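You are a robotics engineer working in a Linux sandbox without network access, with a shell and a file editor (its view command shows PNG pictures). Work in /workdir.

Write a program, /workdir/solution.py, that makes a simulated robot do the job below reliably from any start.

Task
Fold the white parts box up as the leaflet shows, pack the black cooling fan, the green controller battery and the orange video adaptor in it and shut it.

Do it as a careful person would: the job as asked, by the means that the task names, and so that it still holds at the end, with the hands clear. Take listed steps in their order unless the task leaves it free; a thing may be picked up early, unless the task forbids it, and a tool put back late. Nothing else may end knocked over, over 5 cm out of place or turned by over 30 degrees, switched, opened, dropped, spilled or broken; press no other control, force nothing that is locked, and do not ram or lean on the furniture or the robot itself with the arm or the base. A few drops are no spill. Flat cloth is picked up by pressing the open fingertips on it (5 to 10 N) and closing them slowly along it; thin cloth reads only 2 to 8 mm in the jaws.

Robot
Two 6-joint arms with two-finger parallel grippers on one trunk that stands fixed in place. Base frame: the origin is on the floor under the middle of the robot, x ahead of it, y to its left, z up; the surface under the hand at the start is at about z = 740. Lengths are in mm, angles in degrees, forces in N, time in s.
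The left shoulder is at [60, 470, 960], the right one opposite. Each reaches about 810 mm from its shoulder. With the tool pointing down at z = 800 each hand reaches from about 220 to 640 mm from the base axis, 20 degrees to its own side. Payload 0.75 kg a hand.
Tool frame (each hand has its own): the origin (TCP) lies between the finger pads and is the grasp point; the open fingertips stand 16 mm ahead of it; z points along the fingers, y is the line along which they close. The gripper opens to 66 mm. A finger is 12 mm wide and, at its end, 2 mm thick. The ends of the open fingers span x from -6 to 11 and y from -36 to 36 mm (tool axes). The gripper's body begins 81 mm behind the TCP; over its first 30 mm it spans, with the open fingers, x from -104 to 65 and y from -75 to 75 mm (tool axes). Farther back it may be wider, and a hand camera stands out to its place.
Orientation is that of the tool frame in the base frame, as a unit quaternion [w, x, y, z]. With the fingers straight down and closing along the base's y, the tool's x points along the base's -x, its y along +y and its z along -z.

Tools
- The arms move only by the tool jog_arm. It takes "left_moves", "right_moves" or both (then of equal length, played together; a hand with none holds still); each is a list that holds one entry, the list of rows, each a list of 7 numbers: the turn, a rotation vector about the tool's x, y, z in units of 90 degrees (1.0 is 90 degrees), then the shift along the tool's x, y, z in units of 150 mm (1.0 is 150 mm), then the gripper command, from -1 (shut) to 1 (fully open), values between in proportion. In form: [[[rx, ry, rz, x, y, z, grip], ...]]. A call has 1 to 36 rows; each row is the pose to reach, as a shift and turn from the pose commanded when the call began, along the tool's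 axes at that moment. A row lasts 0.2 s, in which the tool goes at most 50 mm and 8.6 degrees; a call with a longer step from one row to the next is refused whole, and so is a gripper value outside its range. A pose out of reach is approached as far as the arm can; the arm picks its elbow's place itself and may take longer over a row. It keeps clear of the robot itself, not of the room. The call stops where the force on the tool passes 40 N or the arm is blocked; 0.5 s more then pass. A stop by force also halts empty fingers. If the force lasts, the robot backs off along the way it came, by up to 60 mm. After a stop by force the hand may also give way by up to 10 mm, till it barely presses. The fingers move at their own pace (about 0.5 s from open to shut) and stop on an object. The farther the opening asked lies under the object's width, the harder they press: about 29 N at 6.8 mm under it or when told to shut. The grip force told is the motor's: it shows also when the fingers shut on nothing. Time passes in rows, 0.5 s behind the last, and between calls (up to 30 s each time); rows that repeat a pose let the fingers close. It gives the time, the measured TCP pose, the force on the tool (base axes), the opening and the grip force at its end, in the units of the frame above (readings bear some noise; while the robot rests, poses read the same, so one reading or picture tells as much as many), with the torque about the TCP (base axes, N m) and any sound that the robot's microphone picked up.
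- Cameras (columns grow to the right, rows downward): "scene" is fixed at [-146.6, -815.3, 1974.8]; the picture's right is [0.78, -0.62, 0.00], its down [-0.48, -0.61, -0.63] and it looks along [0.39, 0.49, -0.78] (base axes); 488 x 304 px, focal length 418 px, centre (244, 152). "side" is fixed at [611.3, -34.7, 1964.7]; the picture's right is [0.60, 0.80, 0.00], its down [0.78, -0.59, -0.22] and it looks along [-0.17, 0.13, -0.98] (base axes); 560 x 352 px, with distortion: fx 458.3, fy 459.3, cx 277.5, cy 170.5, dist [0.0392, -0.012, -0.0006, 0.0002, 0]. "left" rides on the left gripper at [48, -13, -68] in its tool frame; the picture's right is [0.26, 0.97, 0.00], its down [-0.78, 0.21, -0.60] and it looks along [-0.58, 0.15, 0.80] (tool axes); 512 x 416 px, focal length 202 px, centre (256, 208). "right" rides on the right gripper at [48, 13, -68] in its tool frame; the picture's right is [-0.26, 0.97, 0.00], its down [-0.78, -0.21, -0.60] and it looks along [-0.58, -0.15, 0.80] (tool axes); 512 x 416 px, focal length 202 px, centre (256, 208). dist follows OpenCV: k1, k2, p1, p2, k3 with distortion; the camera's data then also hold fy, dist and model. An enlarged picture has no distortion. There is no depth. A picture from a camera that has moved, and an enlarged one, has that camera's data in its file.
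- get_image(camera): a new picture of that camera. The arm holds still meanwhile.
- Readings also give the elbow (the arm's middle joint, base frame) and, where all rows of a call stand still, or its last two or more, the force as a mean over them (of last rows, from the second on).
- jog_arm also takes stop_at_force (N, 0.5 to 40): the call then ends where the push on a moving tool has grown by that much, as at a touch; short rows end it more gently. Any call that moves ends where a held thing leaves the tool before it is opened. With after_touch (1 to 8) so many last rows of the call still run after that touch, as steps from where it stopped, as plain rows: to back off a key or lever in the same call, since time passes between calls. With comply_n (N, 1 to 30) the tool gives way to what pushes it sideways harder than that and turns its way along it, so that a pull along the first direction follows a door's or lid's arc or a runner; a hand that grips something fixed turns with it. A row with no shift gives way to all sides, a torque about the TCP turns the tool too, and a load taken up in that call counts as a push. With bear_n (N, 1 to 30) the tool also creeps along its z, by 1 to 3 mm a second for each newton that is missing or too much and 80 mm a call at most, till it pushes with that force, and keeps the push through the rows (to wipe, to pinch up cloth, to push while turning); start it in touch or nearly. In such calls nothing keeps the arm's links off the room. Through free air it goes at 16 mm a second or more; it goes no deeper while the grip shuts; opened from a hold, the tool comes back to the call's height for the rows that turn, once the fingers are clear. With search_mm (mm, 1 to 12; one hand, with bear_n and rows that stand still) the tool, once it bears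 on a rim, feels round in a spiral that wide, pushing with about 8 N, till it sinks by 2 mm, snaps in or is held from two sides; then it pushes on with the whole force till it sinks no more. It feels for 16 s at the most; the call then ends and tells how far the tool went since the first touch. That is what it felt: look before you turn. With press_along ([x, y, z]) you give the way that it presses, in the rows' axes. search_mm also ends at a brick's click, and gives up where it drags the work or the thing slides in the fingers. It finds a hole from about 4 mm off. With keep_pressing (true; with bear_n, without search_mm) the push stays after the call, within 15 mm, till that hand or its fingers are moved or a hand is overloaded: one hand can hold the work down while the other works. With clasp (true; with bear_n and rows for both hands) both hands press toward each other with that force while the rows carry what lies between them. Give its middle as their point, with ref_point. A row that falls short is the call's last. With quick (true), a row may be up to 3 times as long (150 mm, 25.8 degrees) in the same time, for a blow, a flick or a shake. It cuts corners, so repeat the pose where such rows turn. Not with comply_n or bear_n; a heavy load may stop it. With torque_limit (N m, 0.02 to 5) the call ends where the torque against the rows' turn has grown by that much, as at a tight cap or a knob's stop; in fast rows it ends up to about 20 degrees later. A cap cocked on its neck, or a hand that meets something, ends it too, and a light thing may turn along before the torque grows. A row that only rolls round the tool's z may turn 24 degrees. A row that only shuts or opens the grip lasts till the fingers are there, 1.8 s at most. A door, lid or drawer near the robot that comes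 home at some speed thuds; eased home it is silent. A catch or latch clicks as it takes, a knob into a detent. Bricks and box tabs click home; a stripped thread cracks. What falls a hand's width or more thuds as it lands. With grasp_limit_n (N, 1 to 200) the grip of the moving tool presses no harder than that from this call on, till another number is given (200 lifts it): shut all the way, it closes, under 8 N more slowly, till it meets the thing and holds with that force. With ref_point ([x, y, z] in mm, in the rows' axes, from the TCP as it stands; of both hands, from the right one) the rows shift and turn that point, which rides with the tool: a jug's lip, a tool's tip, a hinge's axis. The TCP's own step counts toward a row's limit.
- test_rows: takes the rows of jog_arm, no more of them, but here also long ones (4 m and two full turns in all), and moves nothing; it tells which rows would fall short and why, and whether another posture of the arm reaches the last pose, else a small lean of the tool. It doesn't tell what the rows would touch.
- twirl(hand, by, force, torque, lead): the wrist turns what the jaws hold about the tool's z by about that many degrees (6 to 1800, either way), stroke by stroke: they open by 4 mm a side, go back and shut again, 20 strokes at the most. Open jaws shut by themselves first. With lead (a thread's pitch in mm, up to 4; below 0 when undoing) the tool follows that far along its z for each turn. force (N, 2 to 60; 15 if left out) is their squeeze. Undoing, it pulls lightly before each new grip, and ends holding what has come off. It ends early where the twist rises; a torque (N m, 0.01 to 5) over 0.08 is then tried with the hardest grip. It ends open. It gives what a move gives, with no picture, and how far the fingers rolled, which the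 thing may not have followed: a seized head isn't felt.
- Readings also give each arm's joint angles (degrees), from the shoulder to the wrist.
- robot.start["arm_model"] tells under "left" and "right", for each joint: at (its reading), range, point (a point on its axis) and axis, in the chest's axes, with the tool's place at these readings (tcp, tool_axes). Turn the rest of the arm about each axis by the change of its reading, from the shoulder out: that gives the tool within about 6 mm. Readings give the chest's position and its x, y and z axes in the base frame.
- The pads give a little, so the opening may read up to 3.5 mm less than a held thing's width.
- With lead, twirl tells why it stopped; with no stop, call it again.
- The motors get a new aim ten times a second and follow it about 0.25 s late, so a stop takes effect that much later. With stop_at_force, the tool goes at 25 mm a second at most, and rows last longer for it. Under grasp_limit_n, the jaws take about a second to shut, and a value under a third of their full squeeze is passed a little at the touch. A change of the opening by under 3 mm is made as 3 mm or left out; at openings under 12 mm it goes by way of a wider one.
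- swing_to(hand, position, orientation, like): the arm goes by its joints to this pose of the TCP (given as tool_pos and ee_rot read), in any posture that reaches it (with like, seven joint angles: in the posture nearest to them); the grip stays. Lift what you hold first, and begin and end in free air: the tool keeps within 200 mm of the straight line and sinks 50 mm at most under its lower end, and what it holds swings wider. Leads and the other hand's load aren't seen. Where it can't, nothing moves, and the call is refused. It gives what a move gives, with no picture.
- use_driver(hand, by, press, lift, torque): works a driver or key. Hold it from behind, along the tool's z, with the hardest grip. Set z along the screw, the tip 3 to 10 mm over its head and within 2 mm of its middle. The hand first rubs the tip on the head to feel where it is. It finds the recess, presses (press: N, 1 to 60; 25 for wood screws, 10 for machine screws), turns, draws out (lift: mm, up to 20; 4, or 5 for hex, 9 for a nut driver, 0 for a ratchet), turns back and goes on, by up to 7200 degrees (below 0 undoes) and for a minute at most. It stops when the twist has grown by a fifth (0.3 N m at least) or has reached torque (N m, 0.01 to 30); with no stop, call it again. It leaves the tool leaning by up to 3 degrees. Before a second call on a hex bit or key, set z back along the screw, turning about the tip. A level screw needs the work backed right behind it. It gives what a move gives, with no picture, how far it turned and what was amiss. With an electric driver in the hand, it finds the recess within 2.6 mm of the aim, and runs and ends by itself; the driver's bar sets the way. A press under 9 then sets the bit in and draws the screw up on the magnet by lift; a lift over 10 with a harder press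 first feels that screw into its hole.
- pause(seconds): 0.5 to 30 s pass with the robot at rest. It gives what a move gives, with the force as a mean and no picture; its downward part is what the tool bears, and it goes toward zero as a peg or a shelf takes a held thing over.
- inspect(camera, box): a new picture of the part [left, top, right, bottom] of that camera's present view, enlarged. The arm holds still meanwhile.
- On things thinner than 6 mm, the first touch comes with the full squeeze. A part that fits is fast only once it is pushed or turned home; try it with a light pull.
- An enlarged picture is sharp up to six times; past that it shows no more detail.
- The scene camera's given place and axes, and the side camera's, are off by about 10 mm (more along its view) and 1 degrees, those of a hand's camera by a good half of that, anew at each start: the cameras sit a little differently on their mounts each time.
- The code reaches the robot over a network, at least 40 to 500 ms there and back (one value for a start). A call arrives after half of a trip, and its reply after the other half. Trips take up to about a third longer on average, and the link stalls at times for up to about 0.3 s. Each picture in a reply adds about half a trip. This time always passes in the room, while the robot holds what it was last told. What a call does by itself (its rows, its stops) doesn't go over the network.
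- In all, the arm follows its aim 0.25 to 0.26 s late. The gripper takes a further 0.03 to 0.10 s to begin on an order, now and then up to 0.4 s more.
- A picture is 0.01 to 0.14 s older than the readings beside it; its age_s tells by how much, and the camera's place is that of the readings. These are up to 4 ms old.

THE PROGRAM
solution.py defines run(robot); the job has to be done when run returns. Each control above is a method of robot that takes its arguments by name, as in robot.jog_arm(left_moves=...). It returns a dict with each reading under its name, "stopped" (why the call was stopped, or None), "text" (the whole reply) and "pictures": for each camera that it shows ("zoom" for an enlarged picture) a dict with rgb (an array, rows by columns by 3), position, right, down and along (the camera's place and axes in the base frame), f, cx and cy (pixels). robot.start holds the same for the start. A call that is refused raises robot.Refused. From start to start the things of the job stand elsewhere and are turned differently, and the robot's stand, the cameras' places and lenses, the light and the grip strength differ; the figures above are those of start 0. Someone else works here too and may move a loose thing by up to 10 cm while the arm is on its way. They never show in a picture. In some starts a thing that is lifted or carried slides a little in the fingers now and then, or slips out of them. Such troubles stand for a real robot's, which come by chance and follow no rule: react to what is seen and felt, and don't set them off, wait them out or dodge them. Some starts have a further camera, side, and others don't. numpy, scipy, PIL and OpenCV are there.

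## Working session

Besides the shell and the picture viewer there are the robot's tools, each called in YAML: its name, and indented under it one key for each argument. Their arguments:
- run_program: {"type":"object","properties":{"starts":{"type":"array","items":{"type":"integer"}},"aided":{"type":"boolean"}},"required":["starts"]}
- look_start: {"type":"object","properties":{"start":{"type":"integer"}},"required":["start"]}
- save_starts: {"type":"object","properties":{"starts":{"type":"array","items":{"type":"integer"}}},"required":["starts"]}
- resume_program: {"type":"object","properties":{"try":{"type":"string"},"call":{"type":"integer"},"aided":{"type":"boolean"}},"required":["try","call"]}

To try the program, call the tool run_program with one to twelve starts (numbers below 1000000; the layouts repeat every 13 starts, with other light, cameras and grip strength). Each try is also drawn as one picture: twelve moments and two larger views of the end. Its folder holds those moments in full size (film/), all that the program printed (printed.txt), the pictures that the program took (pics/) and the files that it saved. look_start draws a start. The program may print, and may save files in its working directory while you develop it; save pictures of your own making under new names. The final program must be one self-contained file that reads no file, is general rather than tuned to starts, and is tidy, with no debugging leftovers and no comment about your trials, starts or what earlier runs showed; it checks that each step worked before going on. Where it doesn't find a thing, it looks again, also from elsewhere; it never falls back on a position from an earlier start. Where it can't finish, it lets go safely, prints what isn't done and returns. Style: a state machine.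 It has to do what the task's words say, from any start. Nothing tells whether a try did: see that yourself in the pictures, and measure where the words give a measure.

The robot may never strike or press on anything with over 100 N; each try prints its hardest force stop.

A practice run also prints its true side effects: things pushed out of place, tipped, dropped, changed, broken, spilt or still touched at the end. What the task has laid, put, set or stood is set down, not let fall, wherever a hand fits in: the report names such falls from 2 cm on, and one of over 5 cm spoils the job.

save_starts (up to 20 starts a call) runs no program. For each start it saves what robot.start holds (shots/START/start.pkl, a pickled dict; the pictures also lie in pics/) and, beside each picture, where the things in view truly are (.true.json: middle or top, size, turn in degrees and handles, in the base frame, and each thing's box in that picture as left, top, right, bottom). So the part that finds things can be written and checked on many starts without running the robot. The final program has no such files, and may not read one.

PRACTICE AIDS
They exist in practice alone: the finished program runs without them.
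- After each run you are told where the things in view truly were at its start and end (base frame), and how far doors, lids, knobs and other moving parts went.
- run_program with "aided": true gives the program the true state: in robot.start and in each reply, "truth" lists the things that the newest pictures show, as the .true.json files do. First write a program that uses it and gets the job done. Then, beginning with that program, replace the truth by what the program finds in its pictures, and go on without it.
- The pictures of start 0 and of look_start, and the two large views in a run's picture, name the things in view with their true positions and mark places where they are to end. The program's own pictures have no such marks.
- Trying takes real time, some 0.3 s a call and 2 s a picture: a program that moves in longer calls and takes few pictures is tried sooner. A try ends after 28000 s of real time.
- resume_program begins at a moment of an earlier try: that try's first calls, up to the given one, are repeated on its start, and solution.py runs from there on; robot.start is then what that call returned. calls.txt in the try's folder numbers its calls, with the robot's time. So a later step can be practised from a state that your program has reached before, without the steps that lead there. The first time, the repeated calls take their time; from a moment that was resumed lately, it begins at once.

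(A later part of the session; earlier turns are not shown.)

```bash
cd /workdir; ls; wc -l src/*.py dev/*.py; cat dev/mk.sh; cat src/a_geom.py src/b_box.py
```

```text
__pycache__
cal
dev
pics
runs
shots
solution.py
src
start0
tmp
   144 src/a_geom.py
   132 src/b_box.py
   153 src/c_vision.py
   270 src/d_arm.py
   126 src/e_calib.py
    93 src/f_stage.py
   195 src/g_fold.py
    54 src/h_ears.py
    64 src/i_front.py
   118 src/x_dev.py
    13 dev/body.py
    20 dev/dry.py
    16 dev/e1.py
    24 dev/e10.py
    47 dev/e11.py
    48 dev/e12.py
    14 dev/e2.py
    26 dev/e3.py
    20 dev/e4.py
    25 dev/e5.py
    24 dev/e6.py
    22 dev/e7.py
    24 dev/e8.py
    34 dev/e9.py
     6 dev/f1.py
    14 dev/f2.py
    17 dev/f3.py
    18 dev/f4.py
     8 dev/f5.py
    11 dev/f6.py
     7 dev/f7.py
    11 dev/f8.py
    16 dev/f9.py
    24 dev/g1.py
    24 dev/kin.py
   126 dev/lib.py
    30 dev/model.py
  2018 total
#!/bin/bash
cd /workdir; cat src/[a-x]_*.py "$@" > solution.py; python3 -m py_compile solution.py
import copy
import re

import cv2
import numpy as np
from scipy.ndimage import map_coordinates
from scipy.optimize import least_squares
from scipy.spatial.transform import Rotation

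# ---------------------------------------------------------------- geometry (mm, degrees, N)

X, Y, Z = np.eye(3)
TABLE = 740.0


def vec(*values):
    return np.array(values, float)


def unit(v):
    v = np.asarray(v, float)
    return v / np.linalg.norm(v, axis=-1, keepdims=True)


def sin(angle):
    return np.sin(np.radians(angle))


def cos(angle):
    return np.cos(np.radians(angle))


def wrap(angle, period=360.0):
    return (angle + period / 2) % period - period / 2


def rot(axis, angle):
    x, y, z = unit(axis)
    k = np.array([[0, -z, y], [z, 0, -x], [-y, x, 0]])
    return np.eye(3) + sin(angle) * k + (1 - cos(angle)) * (k @ k)


def rotvec(R):
    return np.degrees(Rotation.from_matrix(R).as_rotvec())


def from_rotvec(v):
    return Rotation.from_rotvec(np.radians(v)).as_matrix()


def from_quat(q):
    return Rotation.from_quat([q[1], q[2], q[3], q[0]]).as_matrix()


def to_quat(R):
    return np.roll(Rotation.from_matrix(R).as_quat(), 1).tolist()


def orthonormal(M):
    u, _, vt = np.linalg.svd(M)
    return u @ vt


def frame(z, y):
    """The axes of a tool whose fingers point along z and close along y."""
    z = unit(z)
    y = unit(y - z * np.dot(y, z))
    return np.column_stack([np.cross(y, z), y, z])


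class Failed(Exception):
    """A step did not work."""


class Chain:
    """Kinematics of one arm, from the robot's own model of it."""
    JOINTS = [0, 1, 3, 4, 5, 6]

    def __init__(self, model, chest):
        self.zero = np.array(model['at'], float)[self.JOINTS]
        self.range = np.array(model['range'], float)[self.JOINTS]
        self.points = np.array(model['point'])[self.JOINTS] + chest
        self.axes = unit(np.array(model['axis'])[self.JOINTS])
        self.tcp = np.array(model['tcp']) + chest
        self.tool = orthonormal(np.array(model['tool_axes']).T)
        self.offsets, self.upright = np.zeros(6), self.links(np.zeros(6))

    def corrected(self, error):
        """The arm as it truly is. error: joint offsets, shift and turn of the base, shift and turn of the tool."""
        new, turn, shoulder = copy.copy(self), from_rotvec(error[9:12]), self.points[1]
        new.zero, new.offsets = self.zero - error[:6], error[:6]
        new.points = (self.points - shoulder) @ turn.T + shoulder + error[6:9]
        new.axes = self.axes @ turn.T
        new.tcp = turn @ (self.tcp + self.tool @ error[12:15] - shoulder) + shoulder + error[6:9]
        new.tool = turn @ self.tool @ from_rotvec(error[15:18])
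        return new

    def links(self, q):
        """The tool's pose, and the place and axis of each joint."""
        R, t, points, axes = np.eye(3), np.zeros(3), [], []
        for point, axis, angle in zip(self.points, self.axes, q - self.zero):
            points.append(R @ point + t)
            axes.append(R @ axis)
            turn = rot(axis, angle)
            t, R = t + R @ (point - turn @ point), R @ turn
        return R @ self.tcp + t, R @ self.tool, np.array(points), np.array(axes)

    def pose(self, q):
        return self.links(q)[:2]

    def solve(self, p, R, q):
        """The joint angles near q for a pose, and by how much they miss it."""
        q = np.array(q, float)
        for _ in range(40):
            here, axes_here, points, axes = self.links(q)
            miss = np.r_[p - here, 3 * rotvec(R @ axes_here.T)]
            if np.abs(miss).max() < 0.01:
                break
            J = np.vstack([np.radians(np.cross(axes, here - points).T), 3 * axes.T])
            step = np.linalg.solve(J.T @ J + 1e-3 * np.eye(6), J.T @ miss)
            q += step * min(1, 15 / np.abs(step).max())
        return q, np.abs(miss).max()

    def estimate(self, p, R):
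        """Nearly the joint angles for each of many poses, with the elbow up (nan where it is too far)."""
        tcp, tool, joints, axes = self.upright
        upper = joints[2] - joints[1]
        a, b = np.linalg.norm(upper), np.linalg.norm(joints[4] - joints[2])
        wrist = p - np.linalg.norm(tcp - joints[4]) * R[..., 2] - joints[1]
        span = np.linalg.norm(wrist, axis=-1)
        heading, lean = np.arctan2(wrist[..., 1], wrist[..., 0]), np.arccos(wrist[..., 2] / span)
        shoulder = lean - np.arccos(np.clip((a * a + span ** 2 - b * b) / (2 * a * span), -1, 1))
        shoulder -= np.arctan2(upper[0], upper[2])
        forearm = lean + np.arccos(np.clip((b * b + span ** 2 - a * a) / (2 * b * span), -1, 1))
        turn = Rotation.from_euler('ZY', np.c_[heading.ravel(), forearm.ravel()]).as_matrix()
        M = (turn.transpose(0, 2, 1) @ R.reshape(-1, 3, 3) @ tool.T).reshape(R.shape)
        q = np.stack([heading, shoulder, forearm - shoulder, np.arctan2(M[..., 1, 2], M[..., 0, 2]),
                      np.arccos(np.clip(M[..., 2, 2], -1, 1)), np.arctan2(M[..., 2, 1], -M[..., 2, 0])], -1)
        q = wrap(np.degrees(q) * np.sign(axes.sum(1)) - self.offsets)
        return np.where(span[..., None] < a + b, q, np.nan)

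    def margin(self, q):
        return np.nan_to_num(np.minimum(q - self.range[:, 0], self.range[:, 1] - q).min(-1), nan=-90)


# ---------------------------------------------------------------- the box

CARD = 2.8


def mirrored(outline):
    return [(-u, v) for u, v in reversed(outline)]


def symmetric(outline):
    return outline + mirrored(outline)


SIDE = [(86.5, -73.2), (131, -73.2), (131, 73.2), (86.5, 73.2)]
FRONT_EAR = [(89, -73.2), (89, -131.3), (119, -131.3), (129, -113), (129, -73.2)]
BACK_EAR = [(129, 73.2), (129, 106.5), (118, 125.6), (89, 125.6), (89, 73.2)]
WING = [(81.7, 129), (91, 133.5), (100, 142), (110, 155), (118.8, 169), (118.8, 244), (81.7, 257.3)]
SLOT = [(29.7, -72.5), (29.7, -67.5), (66.5, -67.5), (66.5, -72.5)]

# The flat blank in the floor's axes (u across, v toward the lid).
# name: the panel it hangs on, the middle of the crease, the way from there onto it, the outline
PANELS = {
    'floor': (None, (0, 0), (0, 1), symmetric([(86.5, -76.6), (86.5, 76.6)])),
    'side+': ('floor', (86.5, 0), (1, 0), SIDE),
    'side-': ('floor', (-86.5, 0), (-1, 0), mirrored(SIDE)),
    'front ear+': ('side+', (109, -73.2), (0, -1), FRONT_EAR),
    'front ear-': ('side-', (-109, -73.2), (0, -1), mirrored(FRONT_EAR)),
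    'back ear+': ('side+', (109, 73.2), (0, 1), BACK_EAR),
    'back ear-': ('side-', (-109, 73.2), (0, 1), mirrored(BACK_EAR)),
    'front': ('floor', (0, -76.6), (0, -1), symmetric([(86.5, -121.7), (86.5, -76.6)])),
    'top': ('front', (0, -121.7), (0, -1), symmetric([(83.5, -128.4), (83.5, -121.7)])),
    'inner': ('top', (0, -128.4), (0, -1),
              symmetric([(31, -171), (31.5, -174), (64, -174), (64.5, -171), (80.4, -171), (83.5, -128.4)])),
    'back': ('floor', (0, 76.6), (0, 1), symmetric([(86, 76.6), (86, 121.7)])),
    'lid': ('back', (0, 121.7), (0, 1), symmetric([(81.7, 121.7), (81.7, 264.8)])),
    'wing+': ('lid', (81.7, 203), (1, 0), WING),
    'wing-': ('lid', (-81.7, 203), (-1, 0), mirrored(WING)),
    'flap': ('lid', (0, 264.8), (0, 1), symmetric([(77, 264.8), (65.5, 301.3)])),
}


def ancestry(name):
    return [name] + ancestry(PANELS[name][0]) if name else []


def outline_samples(name, step=4.0):
    """Points along a panel's outline: place, outward normal, and whether the card is cut there."""
    shapes = [np.float32(panel[3]) for panel in PANELS.values()]
    _, crease, way, outline = PANELS[name]
    rows = []
    for loop in [outline] + ([SLOT, mirrored(SLOT)] if name == 'floor' else []):
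        for a, b in zip(np.array(loop, float), np.roll(loop, -1, axis=0)):
            normal, count = unit(b - a)[::-1] * (1, -1), int(np.linalg.norm(b - a) // step)
            for point in a + (b - a) * (np.arange(count)[:, None] + 0.5) / count:
                beyond = tuple(map(float, point + normal / 2))
                cut = loop is not outline or not any(cv2.pointPolygonTest(s, beyond, False) > 0 for s in shapes)
                if cut or abs(np.dot(point - crease, way)) < 0.1:
                    rows.append([*point, CARD / 2, *normal, 0, cut])
    rows = np.array(rows)
    return rows[:, :3], rows[:, 3:6], rows[:, 6] > 0


SAMPLES = {name: outline_samples(name) for name in PANELS}


class Box:
    """Where the box lies and how far each crease is folded."""

    def __init__(self, x, y, yaw):
        self.middle, self.yaw = vec(x, y, TABLE), yaw
        self.angle = {name: 0.0 for name in PANELS}

    @property
    def axes(self):
        return rot(Z, self.yaw)

    def at(self, u, v, height=0.0):
        return self.middle + self.axes @ (u, v, height)

    def local(self, point):
        return (point - self.middle) @ self.axes

    def placed(self, x, y, yaw):
        new = Box(x, y, yaw)
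        new.angle = dict(self.angle)
        return new

    def frames(self):
        """For each panel, the turn and shift that take its flat coordinates into the room."""
        frames = {'floor': (self.axes, self.middle)}
        for name, (parent, crease, way, _) in list(PANELS.items())[1:]:
            turn, pivot = rot(np.cross((*way, 0), Z), self.angle[name]), vec(*crease, CARD / 2)
            R, t = frames[parent]
            frames[name] = R @ turn, R @ (pivot - turn @ pivot) + t
        return frames

    def spheres(self):
        """The box's outlines as spheres, to keep clear of."""
        points = np.vstack([SAMPLES[name][0][::4] @ R.T + t for name, (R, t) in self.frames().items()])
        return np.c_[points, np.full(len(points), 6.0)]

    def hides(self, eye, points):
        """Which of the points the card hides from the eye."""
        hidden = np.zeros(len(points), bool)
        for name, (R, t) in self.frames().items():
            start, ends = (eye - t) @ R - Z * CARD / 2, (points - t) @ R - Z * CARD / 2
            behind = ends[:, 2] * np.sign(start[2]) < -0.6 * CARD
            hits = start[:2] + (ends[behind] - start)[:, :2] * (start[2] / (start[2] - ends[behind, 2:]))
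            hull = cv2.convexHull(np.float32(PANELS[name][3]))[:, 0]
            normals = unit(np.roll(hull, -1, axis=0) - hull)[:, ::-1] * (1, -1)
            hidden[behind] |= (hits @ normals.T - (hull * normals).sum(1)).max(1) < 1.5
        return hidden

    def edges(self, eye):
        """The edges that show from the eye: points, tangents, the way to the darker side, whether that way is
        certain, and the panel of each."""
        parts = []
        for name, (R, t) in self.frames().items():
            points, normals, cut = SAMPLES[name]
            points, normals = points @ R.T + t, normals @ R.T
            face = R[:, 2] * np.sign(R[:, 2] @ (eye - points[0]))
            rim_shows = cut & (((eye - points) * normals).sum(1) > 0)
            on_table = cut & (points[:, 2] < TABLE + 2 * CARD) & (abs(face[2]) > 0.98)
            darker = np.where(rim_shows[:, None], normals - face, normals)
            keep = cut | (abs(self.angle[name]) > 35)
            columns = points + face * CARD / 2, np.cross(face, normals), darker, rim_shows | on_table
            parts.append([column[keep] for column in (*columns, np.full(len(cut), name, object))])
        columns = [np.concatenate(column) for column in zip(*parts)]
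        shown = ~self.hides(eye, columns[0])
        return [column[shown] for column in columns]
```

```bash
cd /workdir; cat src/d_arm.py src/g_fold.py
```

```text
# ---------------------------------------------------------------- the arms

TIP = vec(2, 0, 16)                                 # between the fingertips, in the tool's axes
OPEN = 66.0
STIFFNESS = vec(65, 265, 255, 85, 150, 30)          # of each joint, N m per radian
SAG = vec(0, 0.137, 0.11, 0.6, 0.3, 0)              # degrees per N m of the arm's weight
FRICTION = vec(0.09, 0.29, 0.24, 0.18, 0.22, 0.2)   # degrees, without load
MOST_FELT = 28.0                                    # force and friction together stay well under the robot's stop
STAND_FRONT, STAND_TOP, BASE_RADIUS = 185.0, 835.0, 125.0
TABLE_END = 475.0


def hand_spheres(side, opening):
    """The hand as spheres (x, y, z, radius) in the tool's axes: the fingers first."""
    spheres = [(x, k * (opening / 2 + y), z, r) for k in (-1, 1)
               for x, y, z, r in ((2, 1, 12, 4), (2, 4, 2, 6), (1, 8, -12, 9), (0, 14, -30, 13), (-3, 21, -55, 19))]
    spheres += [(x, y, -103, 22) for x in (-12, 8) for y in (-55, -28, 0, 28, 55)]
    spheres += [(-50, 0, -120, 20), (-80, 0, -108, 28), (53, -13 * side, -75, 16), (35, -8 * side, -98, 10),
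                (0, 0, -140, 30), (0, 0, -175, 30)]
    return np.array(spheres, float)


def gap(a, b):
    return (np.linalg.norm(a[:, None, :3] - b[:, :3], axis=2) - a[:, None, 3] - b[:, 3]).min()


class Arm:
    """One arm: what it reads, where it truly is, and what it has been told."""

    def __init__(self, name, start):
        self.name, self.side = name, 1 if name == 'left' else -1
        self.chain = self.true = Chain(start['arm_model'][name], np.array(start['chest position']))
        self.read(start)
        view = View(start['pictures'][name])
        self.mount = (view.place - self.reading[0]) @ self.reading[1], self.reading[1].T @ view.axes
        self.sightings, self.error = [], np.zeros(18)
        self.grip, self.heading, self.trim = float(np.clip(self.opening, 0, OPEN)), np.zeros(6), np.zeros(6)
        self.stay()

    def read(self, reply):
        self.reading = np.array(reply[self.name + '_tool_pos']), from_quat(reply[self.name + '_ee_rot'])
        self.q = self.chain.solve(*self.reading, np.array(reply[self.name + '_joint angles'])[Chain.JOINTS])[0]
        self.force = np.array(reply[self.name + '_force'])
        self.opening, self.squeeze = reply[self.name + '_opening'], reply[self.name + '_grasp_force']

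    def stay(self):
        """Takes the measured pose as the commanded one."""
        self.command, self.goal_q, self.push = self.reading, self.q.copy(), np.zeros(3)

    def at(self, point=TIP):
        p, R = self.true.pose(self.q)
        return p + R @ point

    @property
    def axes(self):
        return self.true.pose(self.q)[1]

    def goal(self, point=TIP):
        p, R = self.true.pose(self.goal_q)
        return p + R @ point

    @property
    def goal_axes(self):
        return self.true.pose(self.goal_q)[1]

    def camera(self, q, chain=None):
        p, R = (chain or self.true).pose(q)
        return p + R @ self.mount[0], R @ self.mount[1]

    def spheres(self, q, opening=OPEN):
        p, R, joints, _ = self.true.links(q)
        hand = hand_spheres(self.side, opening)
        links = [(*(joints[a] + (joints[b] - joints[a]) * t), r)
                 for a, b, r in ((1, 2, 38), (2, 4, 33)) for t in np.linspace(0.2, 1, 8)]
        return np.vstack([np.c_[hand[:, :3] @ R.T + p, hand[:, 3]], links])

    def posture(self, tip, R):
        """The joint angles that reach this pose with room to spare, or None."""
        q = self.true.estimate(tip - R @ TIP, R)
        if self.true.margin(q) > 0:
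            q, miss = self.true.solve(tip - R @ TIP, R, q)
            if miss < 0.1 and self.true.margin(q) > 1.5 and q[4] > 5:
                return q
        return None

    def give(self, q):
        """By how many degrees each joint gives for a newton at the fingertips, along each axis of the room."""
        p, R, joints, axes = self.true.links(q)
        return np.degrees(np.cross(axes, p + R @ TIP - joints) / 1000 / STIFFNESS[:, None])

    def aim(self, q, push):
        """The joint command that brings the soft arm to q and makes it push with that force."""
        self.heading = np.clip(self.heading + (q - self.goal_q) / 0.08, -1, 1)
        self.goal_q, self.push = q, push
        p, R, joints, axes = self.true.links(q)

        def levers(point):
            return np.cross(axes, point - joints) / 1000

        weight = 9.81 * (0.69 * levers(joints[2])[:, 2] * (np.arange(6) < 2)
                         + 0.58 * levers(joints[4])[:, 2] * (np.arange(6) < 4) + 0.8 * levers(p - 110 * R[:, 2])[:, 2])
        give = self.give(q)
        load = SAG * weight + give @ push
        rub = (FRICTION + 0.5 * np.abs(load)) * self.heading
        if np.any(push):
            wrench = np.c_[give, np.degrees(axes / STIFFNESS[:, None]) * 0.1]
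            felt = push + np.linalg.solve(wrench.T @ wrench + 1e-5 * np.eye(6), wrench.T @ rub)[:3]
            along = felt @ unit(push)
            rub -= give @ unit(push) * max(0, along - np.sqrt(max(MOST_FELT ** 2 - felt @ felt + along ** 2, 150)))
        return q + load + rub + self.trim


class Path:
    """Rows of a fifth of a second for one arm, from its present goal on."""

    def __init__(self, arm):
        self.arm, self.rows = arm, []
        self.q, self.grip, self.push = arm.goal_q, arm.grip, arm.push

    def to(self, place=None, axes=None, grip=None, push=None, point=TIP, speed=120, turn=30, rows=1):
        """Takes that point of the tool straight to the place, while the tool turns to the axes."""
        p, R = self.arm.true.pose(self.q)
        start, first_grip, first_push = p + R @ point, self.grip, self.push
        shift = np.zeros(3) if place is None else place - start
        spin = np.zeros(3) if axes is None else rotvec(R.T @ axes)
        self.grip = first_grip if grip is None else float(np.clip(grip, 0, OPEN))
        self.push = first_push if push is None else np.asarray(push, float)
        count = max(rows, int(np.ceil(max(np.linalg.norm(shift) / speed, np.linalg.norm(spin) / turn,
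                                          np.linalg.norm(self.push - first_push) / 40) * 5 - 1e-3)))
        for share in np.arange(1, count + 1) / count:
            now = R @ from_rotvec(spin * share)
            self.q, miss = self.arm.true.solve(start + shift * share - now @ point, now, self.q)
            if miss > 1 or self.arm.true.margin(self.q) < 0.5:
                raise Failed(f'the {self.arm.name} arm cannot reach {np.round(start + shift * share)} {self.q} {miss}')
            self.rows.append((self.q, first_grip + (self.grip - first_grip) * share,
                              first_push + (self.push - first_push) * share))
        return self

    def swing(self, goal):
        """Goes to these joint angles, all joints together."""
        shares = np.linspace(0, 1, 41)
        poses = [self.arm.true.pose(self.q + (goal - self.q) * share) for share in shares]
        steps = [max(np.linalg.norm(p1 - p0) / 40, np.linalg.norm(rotvec(R0.T @ R1)) / 7.8, np.abs(goal - self.q).max() / 560)
                 for (p0, R0), (p1, R1) in zip(poses, poses[1:])]
        lengths = np.r_[0, np.cumsum(steps)]
        for share in np.interp(np.linspace(0, lengths[-1], int(lengths[-1]) + 2)[1:], lengths, shares):
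            self.rows.append((self.q + (goal - self.q) * share, self.grip, self.push))
        self.q = self.rows[-1][0]
        return self

    def by(self, shift, **options):
        p, R = self.arm.true.pose(self.q)
        return self.to(p + R @ TIP + shift, **options)

    def wait(self, seconds):
        return self.to(rows=int(round(seconds * 5)))


class Rig:
    """Both arms and the cameras."""

    def __init__(self, robot):
        self.robot, self.box = robot, None
        self.left, self.right = self.arms = Arm('left', robot.start), Arm('right', robot.start)
        for arm in self.arms:
            self.halt(arm, known=False)

    def other(self, arm):
        return self.right if arm is self.left else self.left

    def call(self, tool, **arguments):
        try:
            reply = getattr(self.robot, tool)(**arguments)
        except self.robot.Refused as refusal:
            raise Failed(f'{tool} was refused: {refusal}')
        if 'left_tool_pos' in reply:
            for arm in self.arms:
                arm.read(reply)
        return reply

    def play(self, path, **options):
        """Plays the path. What shifts between the jaws as the card folds is no reason to stop."""
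        arm, waiting = path.arm, list(path.rows)
        while waiting:
            (p0, R0), rows = arm.command, []
            for q, arm.grip, push in waiting[:36]:
                p, R = arm.chain.pose(arm.aim(q, push))
                spin = rotvec(arm.command[1].T @ R)
                R = arm.command[1] @ from_rotvec(spin * min(1, 8.5 / (np.linalg.norm(spin) + 1e-9)))
                p = arm.command[0] + (p - arm.command[0]) * min(1, 49 / (np.linalg.norm(p - arm.command[0]) + 1e-9))
                arm.command = p, R
                rows.append([*(rotvec(R0.T @ R) / 90).tolist(), *((p - p0) @ R0 / 150).tolist(), arm.grip / 33 - 1])
            reply = self.call('jog_arm', **{arm.name + '_moves': [rows]}, **options)
            shifted = re.search(r'in row (\d+).*held thing left', reply['stopped'] or '')
            if reply['stopped']:
                self.left.command, self.right.command = self.left.reading, self.right.reading
                self.go(self.other(arm))
            if not shifted and (reply['stopped'] or 'out of reach' in reply['text']):
                self.halt(arm, known=bool(reply['stopped']))
                raise Failed(reply['stopped'] or 'a pose was out of reach')
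            waiting = waiting[max(1, int(shifted[1]) - 1) if shifted else 36:]

    def halt(self, arm, known):
        """Takes up the arm's goal anew where a call has left it."""
        arm.stay()
        if not known:
            self.call('swing_to', hand=arm.name, position=arm.command[0].tolist(), orientation=to_quat(arm.command[1]),
                      like=np.insert(arm.q, 2, 0).tolist())

    def go(self, arm, place=None, axes=None, **options):
        self.play(Path(arm).to(place, axes, **options))

    def pause(self, seconds):
        self.call('pause', seconds=seconds)

    def picture(self, camera):
        return self.call('get_image', camera=camera)['pictures'][camera]

    def view(self, arm):
        picture = self.picture(arm.name)
        return View(picture, *arm.camera(arm.q))

    def room_gap(self, arm, centres, radii):
        """How far these spheres keep from the stand, the arm's own base and the leaflet."""
        x, y, z = np.moveaxis(centres, -1, 0)
        shoulder = arm.true.points[1]
        gaps = (np.hypot(np.maximum(x - STAND_FRONT, 0), np.maximum(z - STAND_TOP, 0)),
                np.hypot(x - shoulder[0], y - shoulder[1]) - BASE_RADIUS, self.far_limit + 0.35 * (z - TABLE) - x)
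        return (np.min(gaps, axis=0) - radii).min(-1)

    def clearance(self, arm, q, things=None):
        """How far the arm keeps from the room, the things on the table and the other arm."""
        spheres, other = arm.spheres(q, arm.grip), self.other(arm)
        hand = spheres[:-16]
        gaps = [(hand[:, 2] - hand[:, 3]).min() - TABLE - 18, self.room_gap(arm, hand[:, :3], hand[:, 3]),
                gap(spheres, other.spheres(other.goal_q, other.grip)) - 15]
        return min(gaps + ([] if things is None else [gap(hand, things)]))

    far_limit = 620.0

    def travel(self, arm, q):
        """Goes through free air to these joint angles, by way of higher poses where the direct way is not clear."""
        things = None if self.box is None else self.box.spheres()
        need = min(15, self.clearance(arm, arm.goal_q, things) - 2, self.clearance(arm, q, things) - 2)

        def raised(start, lift):
            p, R = arm.true.pose(start)
            toward = unit((arm.true.points[1] - p) * (1, 1, 0)) if p[0] > 400 else np.zeros(3)
            return arm.true.solve(p + lift * (Z + toward / 3), R, start)[0]

        for up, down in ((0, 0), (70, 0), (0, 70), (70, 70), (150, 70), (70, 150), (150, 150), (230, 230)):
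            route = [arm.goal_q] + [raised(arm.goal_q, up)] * bool(up) + [raised(q, down)] * bool(down) + [q]
            if all(arm.true.margin(b) > 1 and self.clearance(arm, a + (b - a) * share, things) >= need
                   for a, b in zip(route, route[1:]) for share in np.linspace(0, 1, 2 + int(np.abs(b - a).max() / 5))):
                path, arm.trim = Path(arm), np.zeros(6)
                for stop in route[1:]:
                    path.swing(stop)
                return self.play(path)
        raise Failed(f'the {arm.name} arm has no clear way')

    def reach(self, arm, tip, axes):
        q = arm.posture(tip, axes)
        if q is None:
            raise Failed(f'the {arm.name} arm cannot reach {np.round(tip)}')
        self.travel(arm, q)

    def park(self, arm):
        self.reach(arm, vec(320, 520 * arm.side, TABLE + 270), frame(-Z, Y))



# ---------------------------------------------------------------- folding at a crease that lies on the table

INNER, OUTER = -1, 1        # the finger toward the middle of the box, and the other one
FLARE = 0.08                # a finger's inner face leans outward by this slope
CRANK = 42.0                # the most that the hand leans over the box
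DRAW = 0.25
STOP = 135.0                # no crease folds farther
LENGTHS = {'side+': 44.5, 'side-': 44.5, 'wing+': 37.1, 'wing-': 37.1, 'flap': 36.5,
           'front': 45.1, 'top': 6.7, 'inner': 42.6}


class Crease:
    """A crease that lies on the table, as a frame to work in: outward from it, and height. A positive tilt leans the
    hand over the box."""

    def __init__(self, box, name, hand=1, lean=0.0):
        _, crease, way, _ = PANELS[name]
        self.box, self.name, self.hand, self.lean = box, name, hand, lean
        self.angle = max(0, box.angle[name] + box.angle['top'] * (name == 'inner'))
        self.room = 3.5 if name == 'inner' else 27.0
        self.out = box.axes @ (*way, 0)
        self.origin = box.at(*crease)

    def at(self, out, height):
        return self.origin + self.out * out + Z * height

    def axes(self, tilt):
        upright = frame(self.out * sin(tilt) - Z * cos(tilt), self.hand * (self.out * cos(tilt) + Z * sin(tilt)))
        return upright @ rot(Y, self.lean)

    def finger(self, which, opening):
        return TIP + Y * self.hand * which * opening / 2

    def pose(self, which, place, tilt, opening):
        """The hand's pose that has the tip of that finger at the place."""
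        return place + self.axes(tilt) @ (TIP - self.finger(which, opening)), self.axes(tilt)

    def profile(self, angle):
        """The outer face of what hangs on the crease, folded by that angle: points (outward, height)."""
        riders = {name: self.box.angle[name] for name in ('top', 'inner') if self.name == 'front'}
        start, heading, points = vec(0, CARD / 2), 0.0, []
        for name, bend in {self.name: angle, **riders}.items():
            heading += bend
            way, face = vec(cos(heading), sin(heading)), vec(sin(heading), -cos(heading)) * CARD / 2
            points += [start + face + way * length for length in np.linspace(0, LENGTHS[name], 90)]
            start = start + way * LENGTHS[name]
        return np.array(points)

    def seen_by_hand(self, angle, inside, tilt):
        """With the inner fingertip on the card so far inside the crease: for each point of the profile the opening
        at which the outer finger meets it, and how far up that finger."""
        points = self.profile(angle) - (-inside, CARD)
        up = points @ (-sin(tilt), cos(tilt))
        return points @ (cos(tilt), sin(tilt)) - FLARE * np.maximum(up, 0), up

    def opening(self, angle, inside, tilt):
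        across, up = self.seen_by_hand(angle, inside, tilt)
        return across[up >= min(0, up.max() - 1)].max()

    def rolling(self, inside, tilt, most):
        """The angles, tilts and openings by which the flap goes up without sliding on the outer finger."""
        across, up = self.seen_by_hand(self.angle, inside, tilt)
        point, tilts = across.argmax(), np.arange(tilt, most + 0.1, 0.5)
        steps = []
        for angle in np.arange(self.angle, 180, 2.0):
            seen = np.array([self.seen_by_hand(angle, inside, now) for now in tilts])[:, :, point]
            best = np.abs(seen[:, 1] - up[point]).argmin()
            steps.append((angle, tilts[best], seen[best, 0]))
            if best == len(tilts) - 1 or angle - tilts[best] > 70:
                break
        return np.array(steps)


def flap_poses(name, hand):
    """The poses that folding this flap takes, in the box's axes."""
    crease = Crease(Box(0, 0, 0), name, hand)
    steps = ((18, 60, 0, OPEN), (18, 0, -5, OPEN), (18, 0, CRANK / 2, OPEN), (18, 0, CRANK, 55), (27, 0, CRANK, 15))
    poses = [crease.pose(INNER, crease.at(-inside, height), tilt, opening) for inside, height, tilt, opening in steps]
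    return [(tip - Z * TABLE, axes) for tip, axes in poses]


def heel(tilt):
    """How high a fingertip's inner edge stands when the finger leans on the card by that tilt."""
    return Z * 3.2 * (max(tilt, 0) / 45) ** 2.6


def come_down(rig, arm, crease, out, height, tilt, opening):
    """Brings the outer fingertip down to that place from above the flap."""
    above = crease.profile(crease.angle)[:, 1].max() + 14
    rig.play(Path(arm).to(*crease.pose(OUTER, crease.at(out, above), tilt, opening), grip=opening)
             .to(*crease.pose(OUTER, crease.at(out, height), tilt, opening), speed=70))


def land_level(rig, arm, crease):
    """Sets the open fingers down, one on the card and one just over the table outside its edge, and levels them by
    touch. Gives the hand's tilt."""
    inner, outer, level = crease.finger(INNER, OPEN), crease.finger(OUTER, OPEN), -np.degrees(CARD / OPEN)
    out = crease.profile(crease.angle)[:, 0].max() + 4
    come_down(rig, arm, crease, out, 6, level - 2, OPEN)
    rig.play(Path(arm).by(-6 * Z, speed=25).to(push=-14 * Z).wait(0.2))
    table = arm.at(outer)[2] - TABLE
    rig.play(Path(arm).to(*crease.pose(OUTER, crease.at(out, table + 2.3), level + 2, OPEN), rows=3).wait(0.2))
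    card = arm.at(inner)[2] - TABLE
    tilt = np.degrees((table + 0.2 - card) / OPEN)
    for _ in range(3):
        rig.play(Path(arm).to(*crease.pose(INNER, crease.at(out - OPEN, card), tilt, OPEN), rows=2))
        gap = arm.at(outer)[2] - arm.at(inner)[2] + card - table
        if abs(gap - 0.15) < 0.2:
            break
        tilt -= np.degrees((gap - 0.15) / OPEN)
    rig.note('level', table, card - CARD, 'gap', gap)
    if crease.name == 'inner':
        opening = LENGTHS['inner'] + crease.room
        tilt *= OPEN / opening
        rig.play(Path(arm).to(grip=OPEN - 8).to(*crease.pose(INNER, crease.at(-crease.room, card), tilt, opening), grip=opening,
                                                 push=-9 * Z, rows=6).wait(0.4))
        rig.log('drawn', arm); rig.slip(arm, crease)
    return tilt


def land(rig, arm, crease):
    """Sets the hand down astride the raised flap, its inner finger on the card. The outer finger nudges the flap
    first, which lines the box up with the hand. Gives how far inside the crease the inner finger stands."""
    profile = crease.profile(crease.angle)
    edge = (profile[:, 0] - FLARE * profile[:, 1]).max() + 0.3
    opening = min(OPEN, edge + crease.room)
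    come_down(rig, arm, crease, profile[:, 0].max() + 7, CARD + 3, 0, min(OPEN, opening + 20))
    rig.play(Path(arm).to(*crease.pose(OUTER, crease.at(edge - 4, CARD + 3), 0, opening), grip=opening, rows=4))
    crease.origin += crease.out * ((arm.at(crease.finger(OUTER, opening)) - crease.origin) @ crease.out - edge)
    rig.log('nudged', arm); rig.slip(arm, crease)
    rig.play(Path(arm).to(*crease.pose(OUTER, crease.at(edge, CARD), 0, opening), rows=2).to(push=-14 * Z))
    return opening - edge


def bearing(crease, tilt):
    """The push on the pinning finger. A leaning finger slips, so the hand then draws the box inward too, and the
    table's friction holds it against the other finger."""
    return -(18 + tilt / 8) * (Z + crease.out * np.clip(tilt / 50, 0, 0.1 if crease.name == 'inner' else DRAW))


def let_go(rig, arm, crease):
    """Lets the flap spring back against the opening hand, and lifts the hand off."""
    first, tilt = arm.opening, np.degrees(np.arcsin(arm.axes[:, 2] @ crease.out))
    pin = arm.at(crease.finger(INNER, first)) - heel(tilt)
    path = Path(arm).to(grip=first).to(*crease.pose(INNER, pin + heel(tilt), tilt, first), push=-8 * Z)
    for share in np.linspace(0, 1, 7)[1:]:
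        now, opening = tilt + (min(tilt, 15) - tilt) * share, first + (OPEN - first) * min(1, 1.3 * share)
        path.to(*crease.pose(INNER, pin + heel(now), now, opening), grip=opening)
    rig.play(path.by(Z * 75, push=np.zeros(3)), grasp_limit_n=200)
    rig.log('released', arm)


def scoop(rig, arm, crease, squeeze, seconds):
    """Lifts a flap that lies low: one finger pins the card, and the other takes the flap's edge up by friction as
    the hand leans over."""
    tilt = 0.0
    if crease.angle < 9:
        tilt = land_level(rig, arm, crease)
    else:
        land(rig, arm, crease)
    pinning = crease.finger(INNER, arm.grip)
    rig.play(Path(arm).to(push=bearing(crease, 0)).to(grip=0), grasp_limit_n=squeeze)
    rig.log('closed', arm)
    if crease.name == 'front':
        crease.box.angle['inner'] = max(crease.box.angle['inner'], 88 - crease.box.angle['top'])
    inside = arm.opening + 1 - crease.opening(crease.angle, 0, -3)
    if inside > 0:
        pin = arm.at(crease.finger(INNER, arm.opening))
        pin[2], path = arm.goal(pinning)[2], Path(arm)
        steps = crease.rolling(inside, tilt, CRANK)
        for now in np.linspace(tilt, steps[-1, 1], int((steps[-1, 1] - tilt) / 4) + 2)[1:]:
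            opening = np.interp(now, steps[:, 1], steps[:, 2])
            path.to(*crease.pose(INNER, pin + heel(now), now, opening), push=bearing(crease, now))
        rig.play(path.wait(seconds))
        rig.note('planned', steps[-1], 'inside', inside); rig.slip(arm, crease)
        rig.log('cranked', arm)
    let_go(rig, arm, crease)


def fold_over(rig, arm, crease, goal, most, seconds):
    """Folds a flap that stands well off the table on to the goal: one finger pins the card, and the other closes on
    the flap while the hand leans over, to that tilt at most."""
    inside = land(rig, arm, crease)
    pin, path = arm.goal(crease.finger(INNER, arm.grip)), Path(arm).to(push=bearing(crease, 0))
    for angle in np.linspace(crease.angle, goal, int((goal - crease.angle) / 5) + 4):
        tilt = np.interp(angle, (max(crease.angle, goal - 55), goal), (0, most))
        opening = crease.opening(angle, inside, tilt)
        path.to(*crease.pose(INNER, pin + heel(tilt), tilt, opening), grip=opening - 1.5, push=bearing(crease, tilt))
    rig.play(path.wait(0.6))
    rig.note('planned', goal, 'inside', inside, 'w', opening)
    rig.log('folded', arm); rig.slip(arm, crease)
    rig.pause(seconds)
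    let_go(rig, arm, crease)
```

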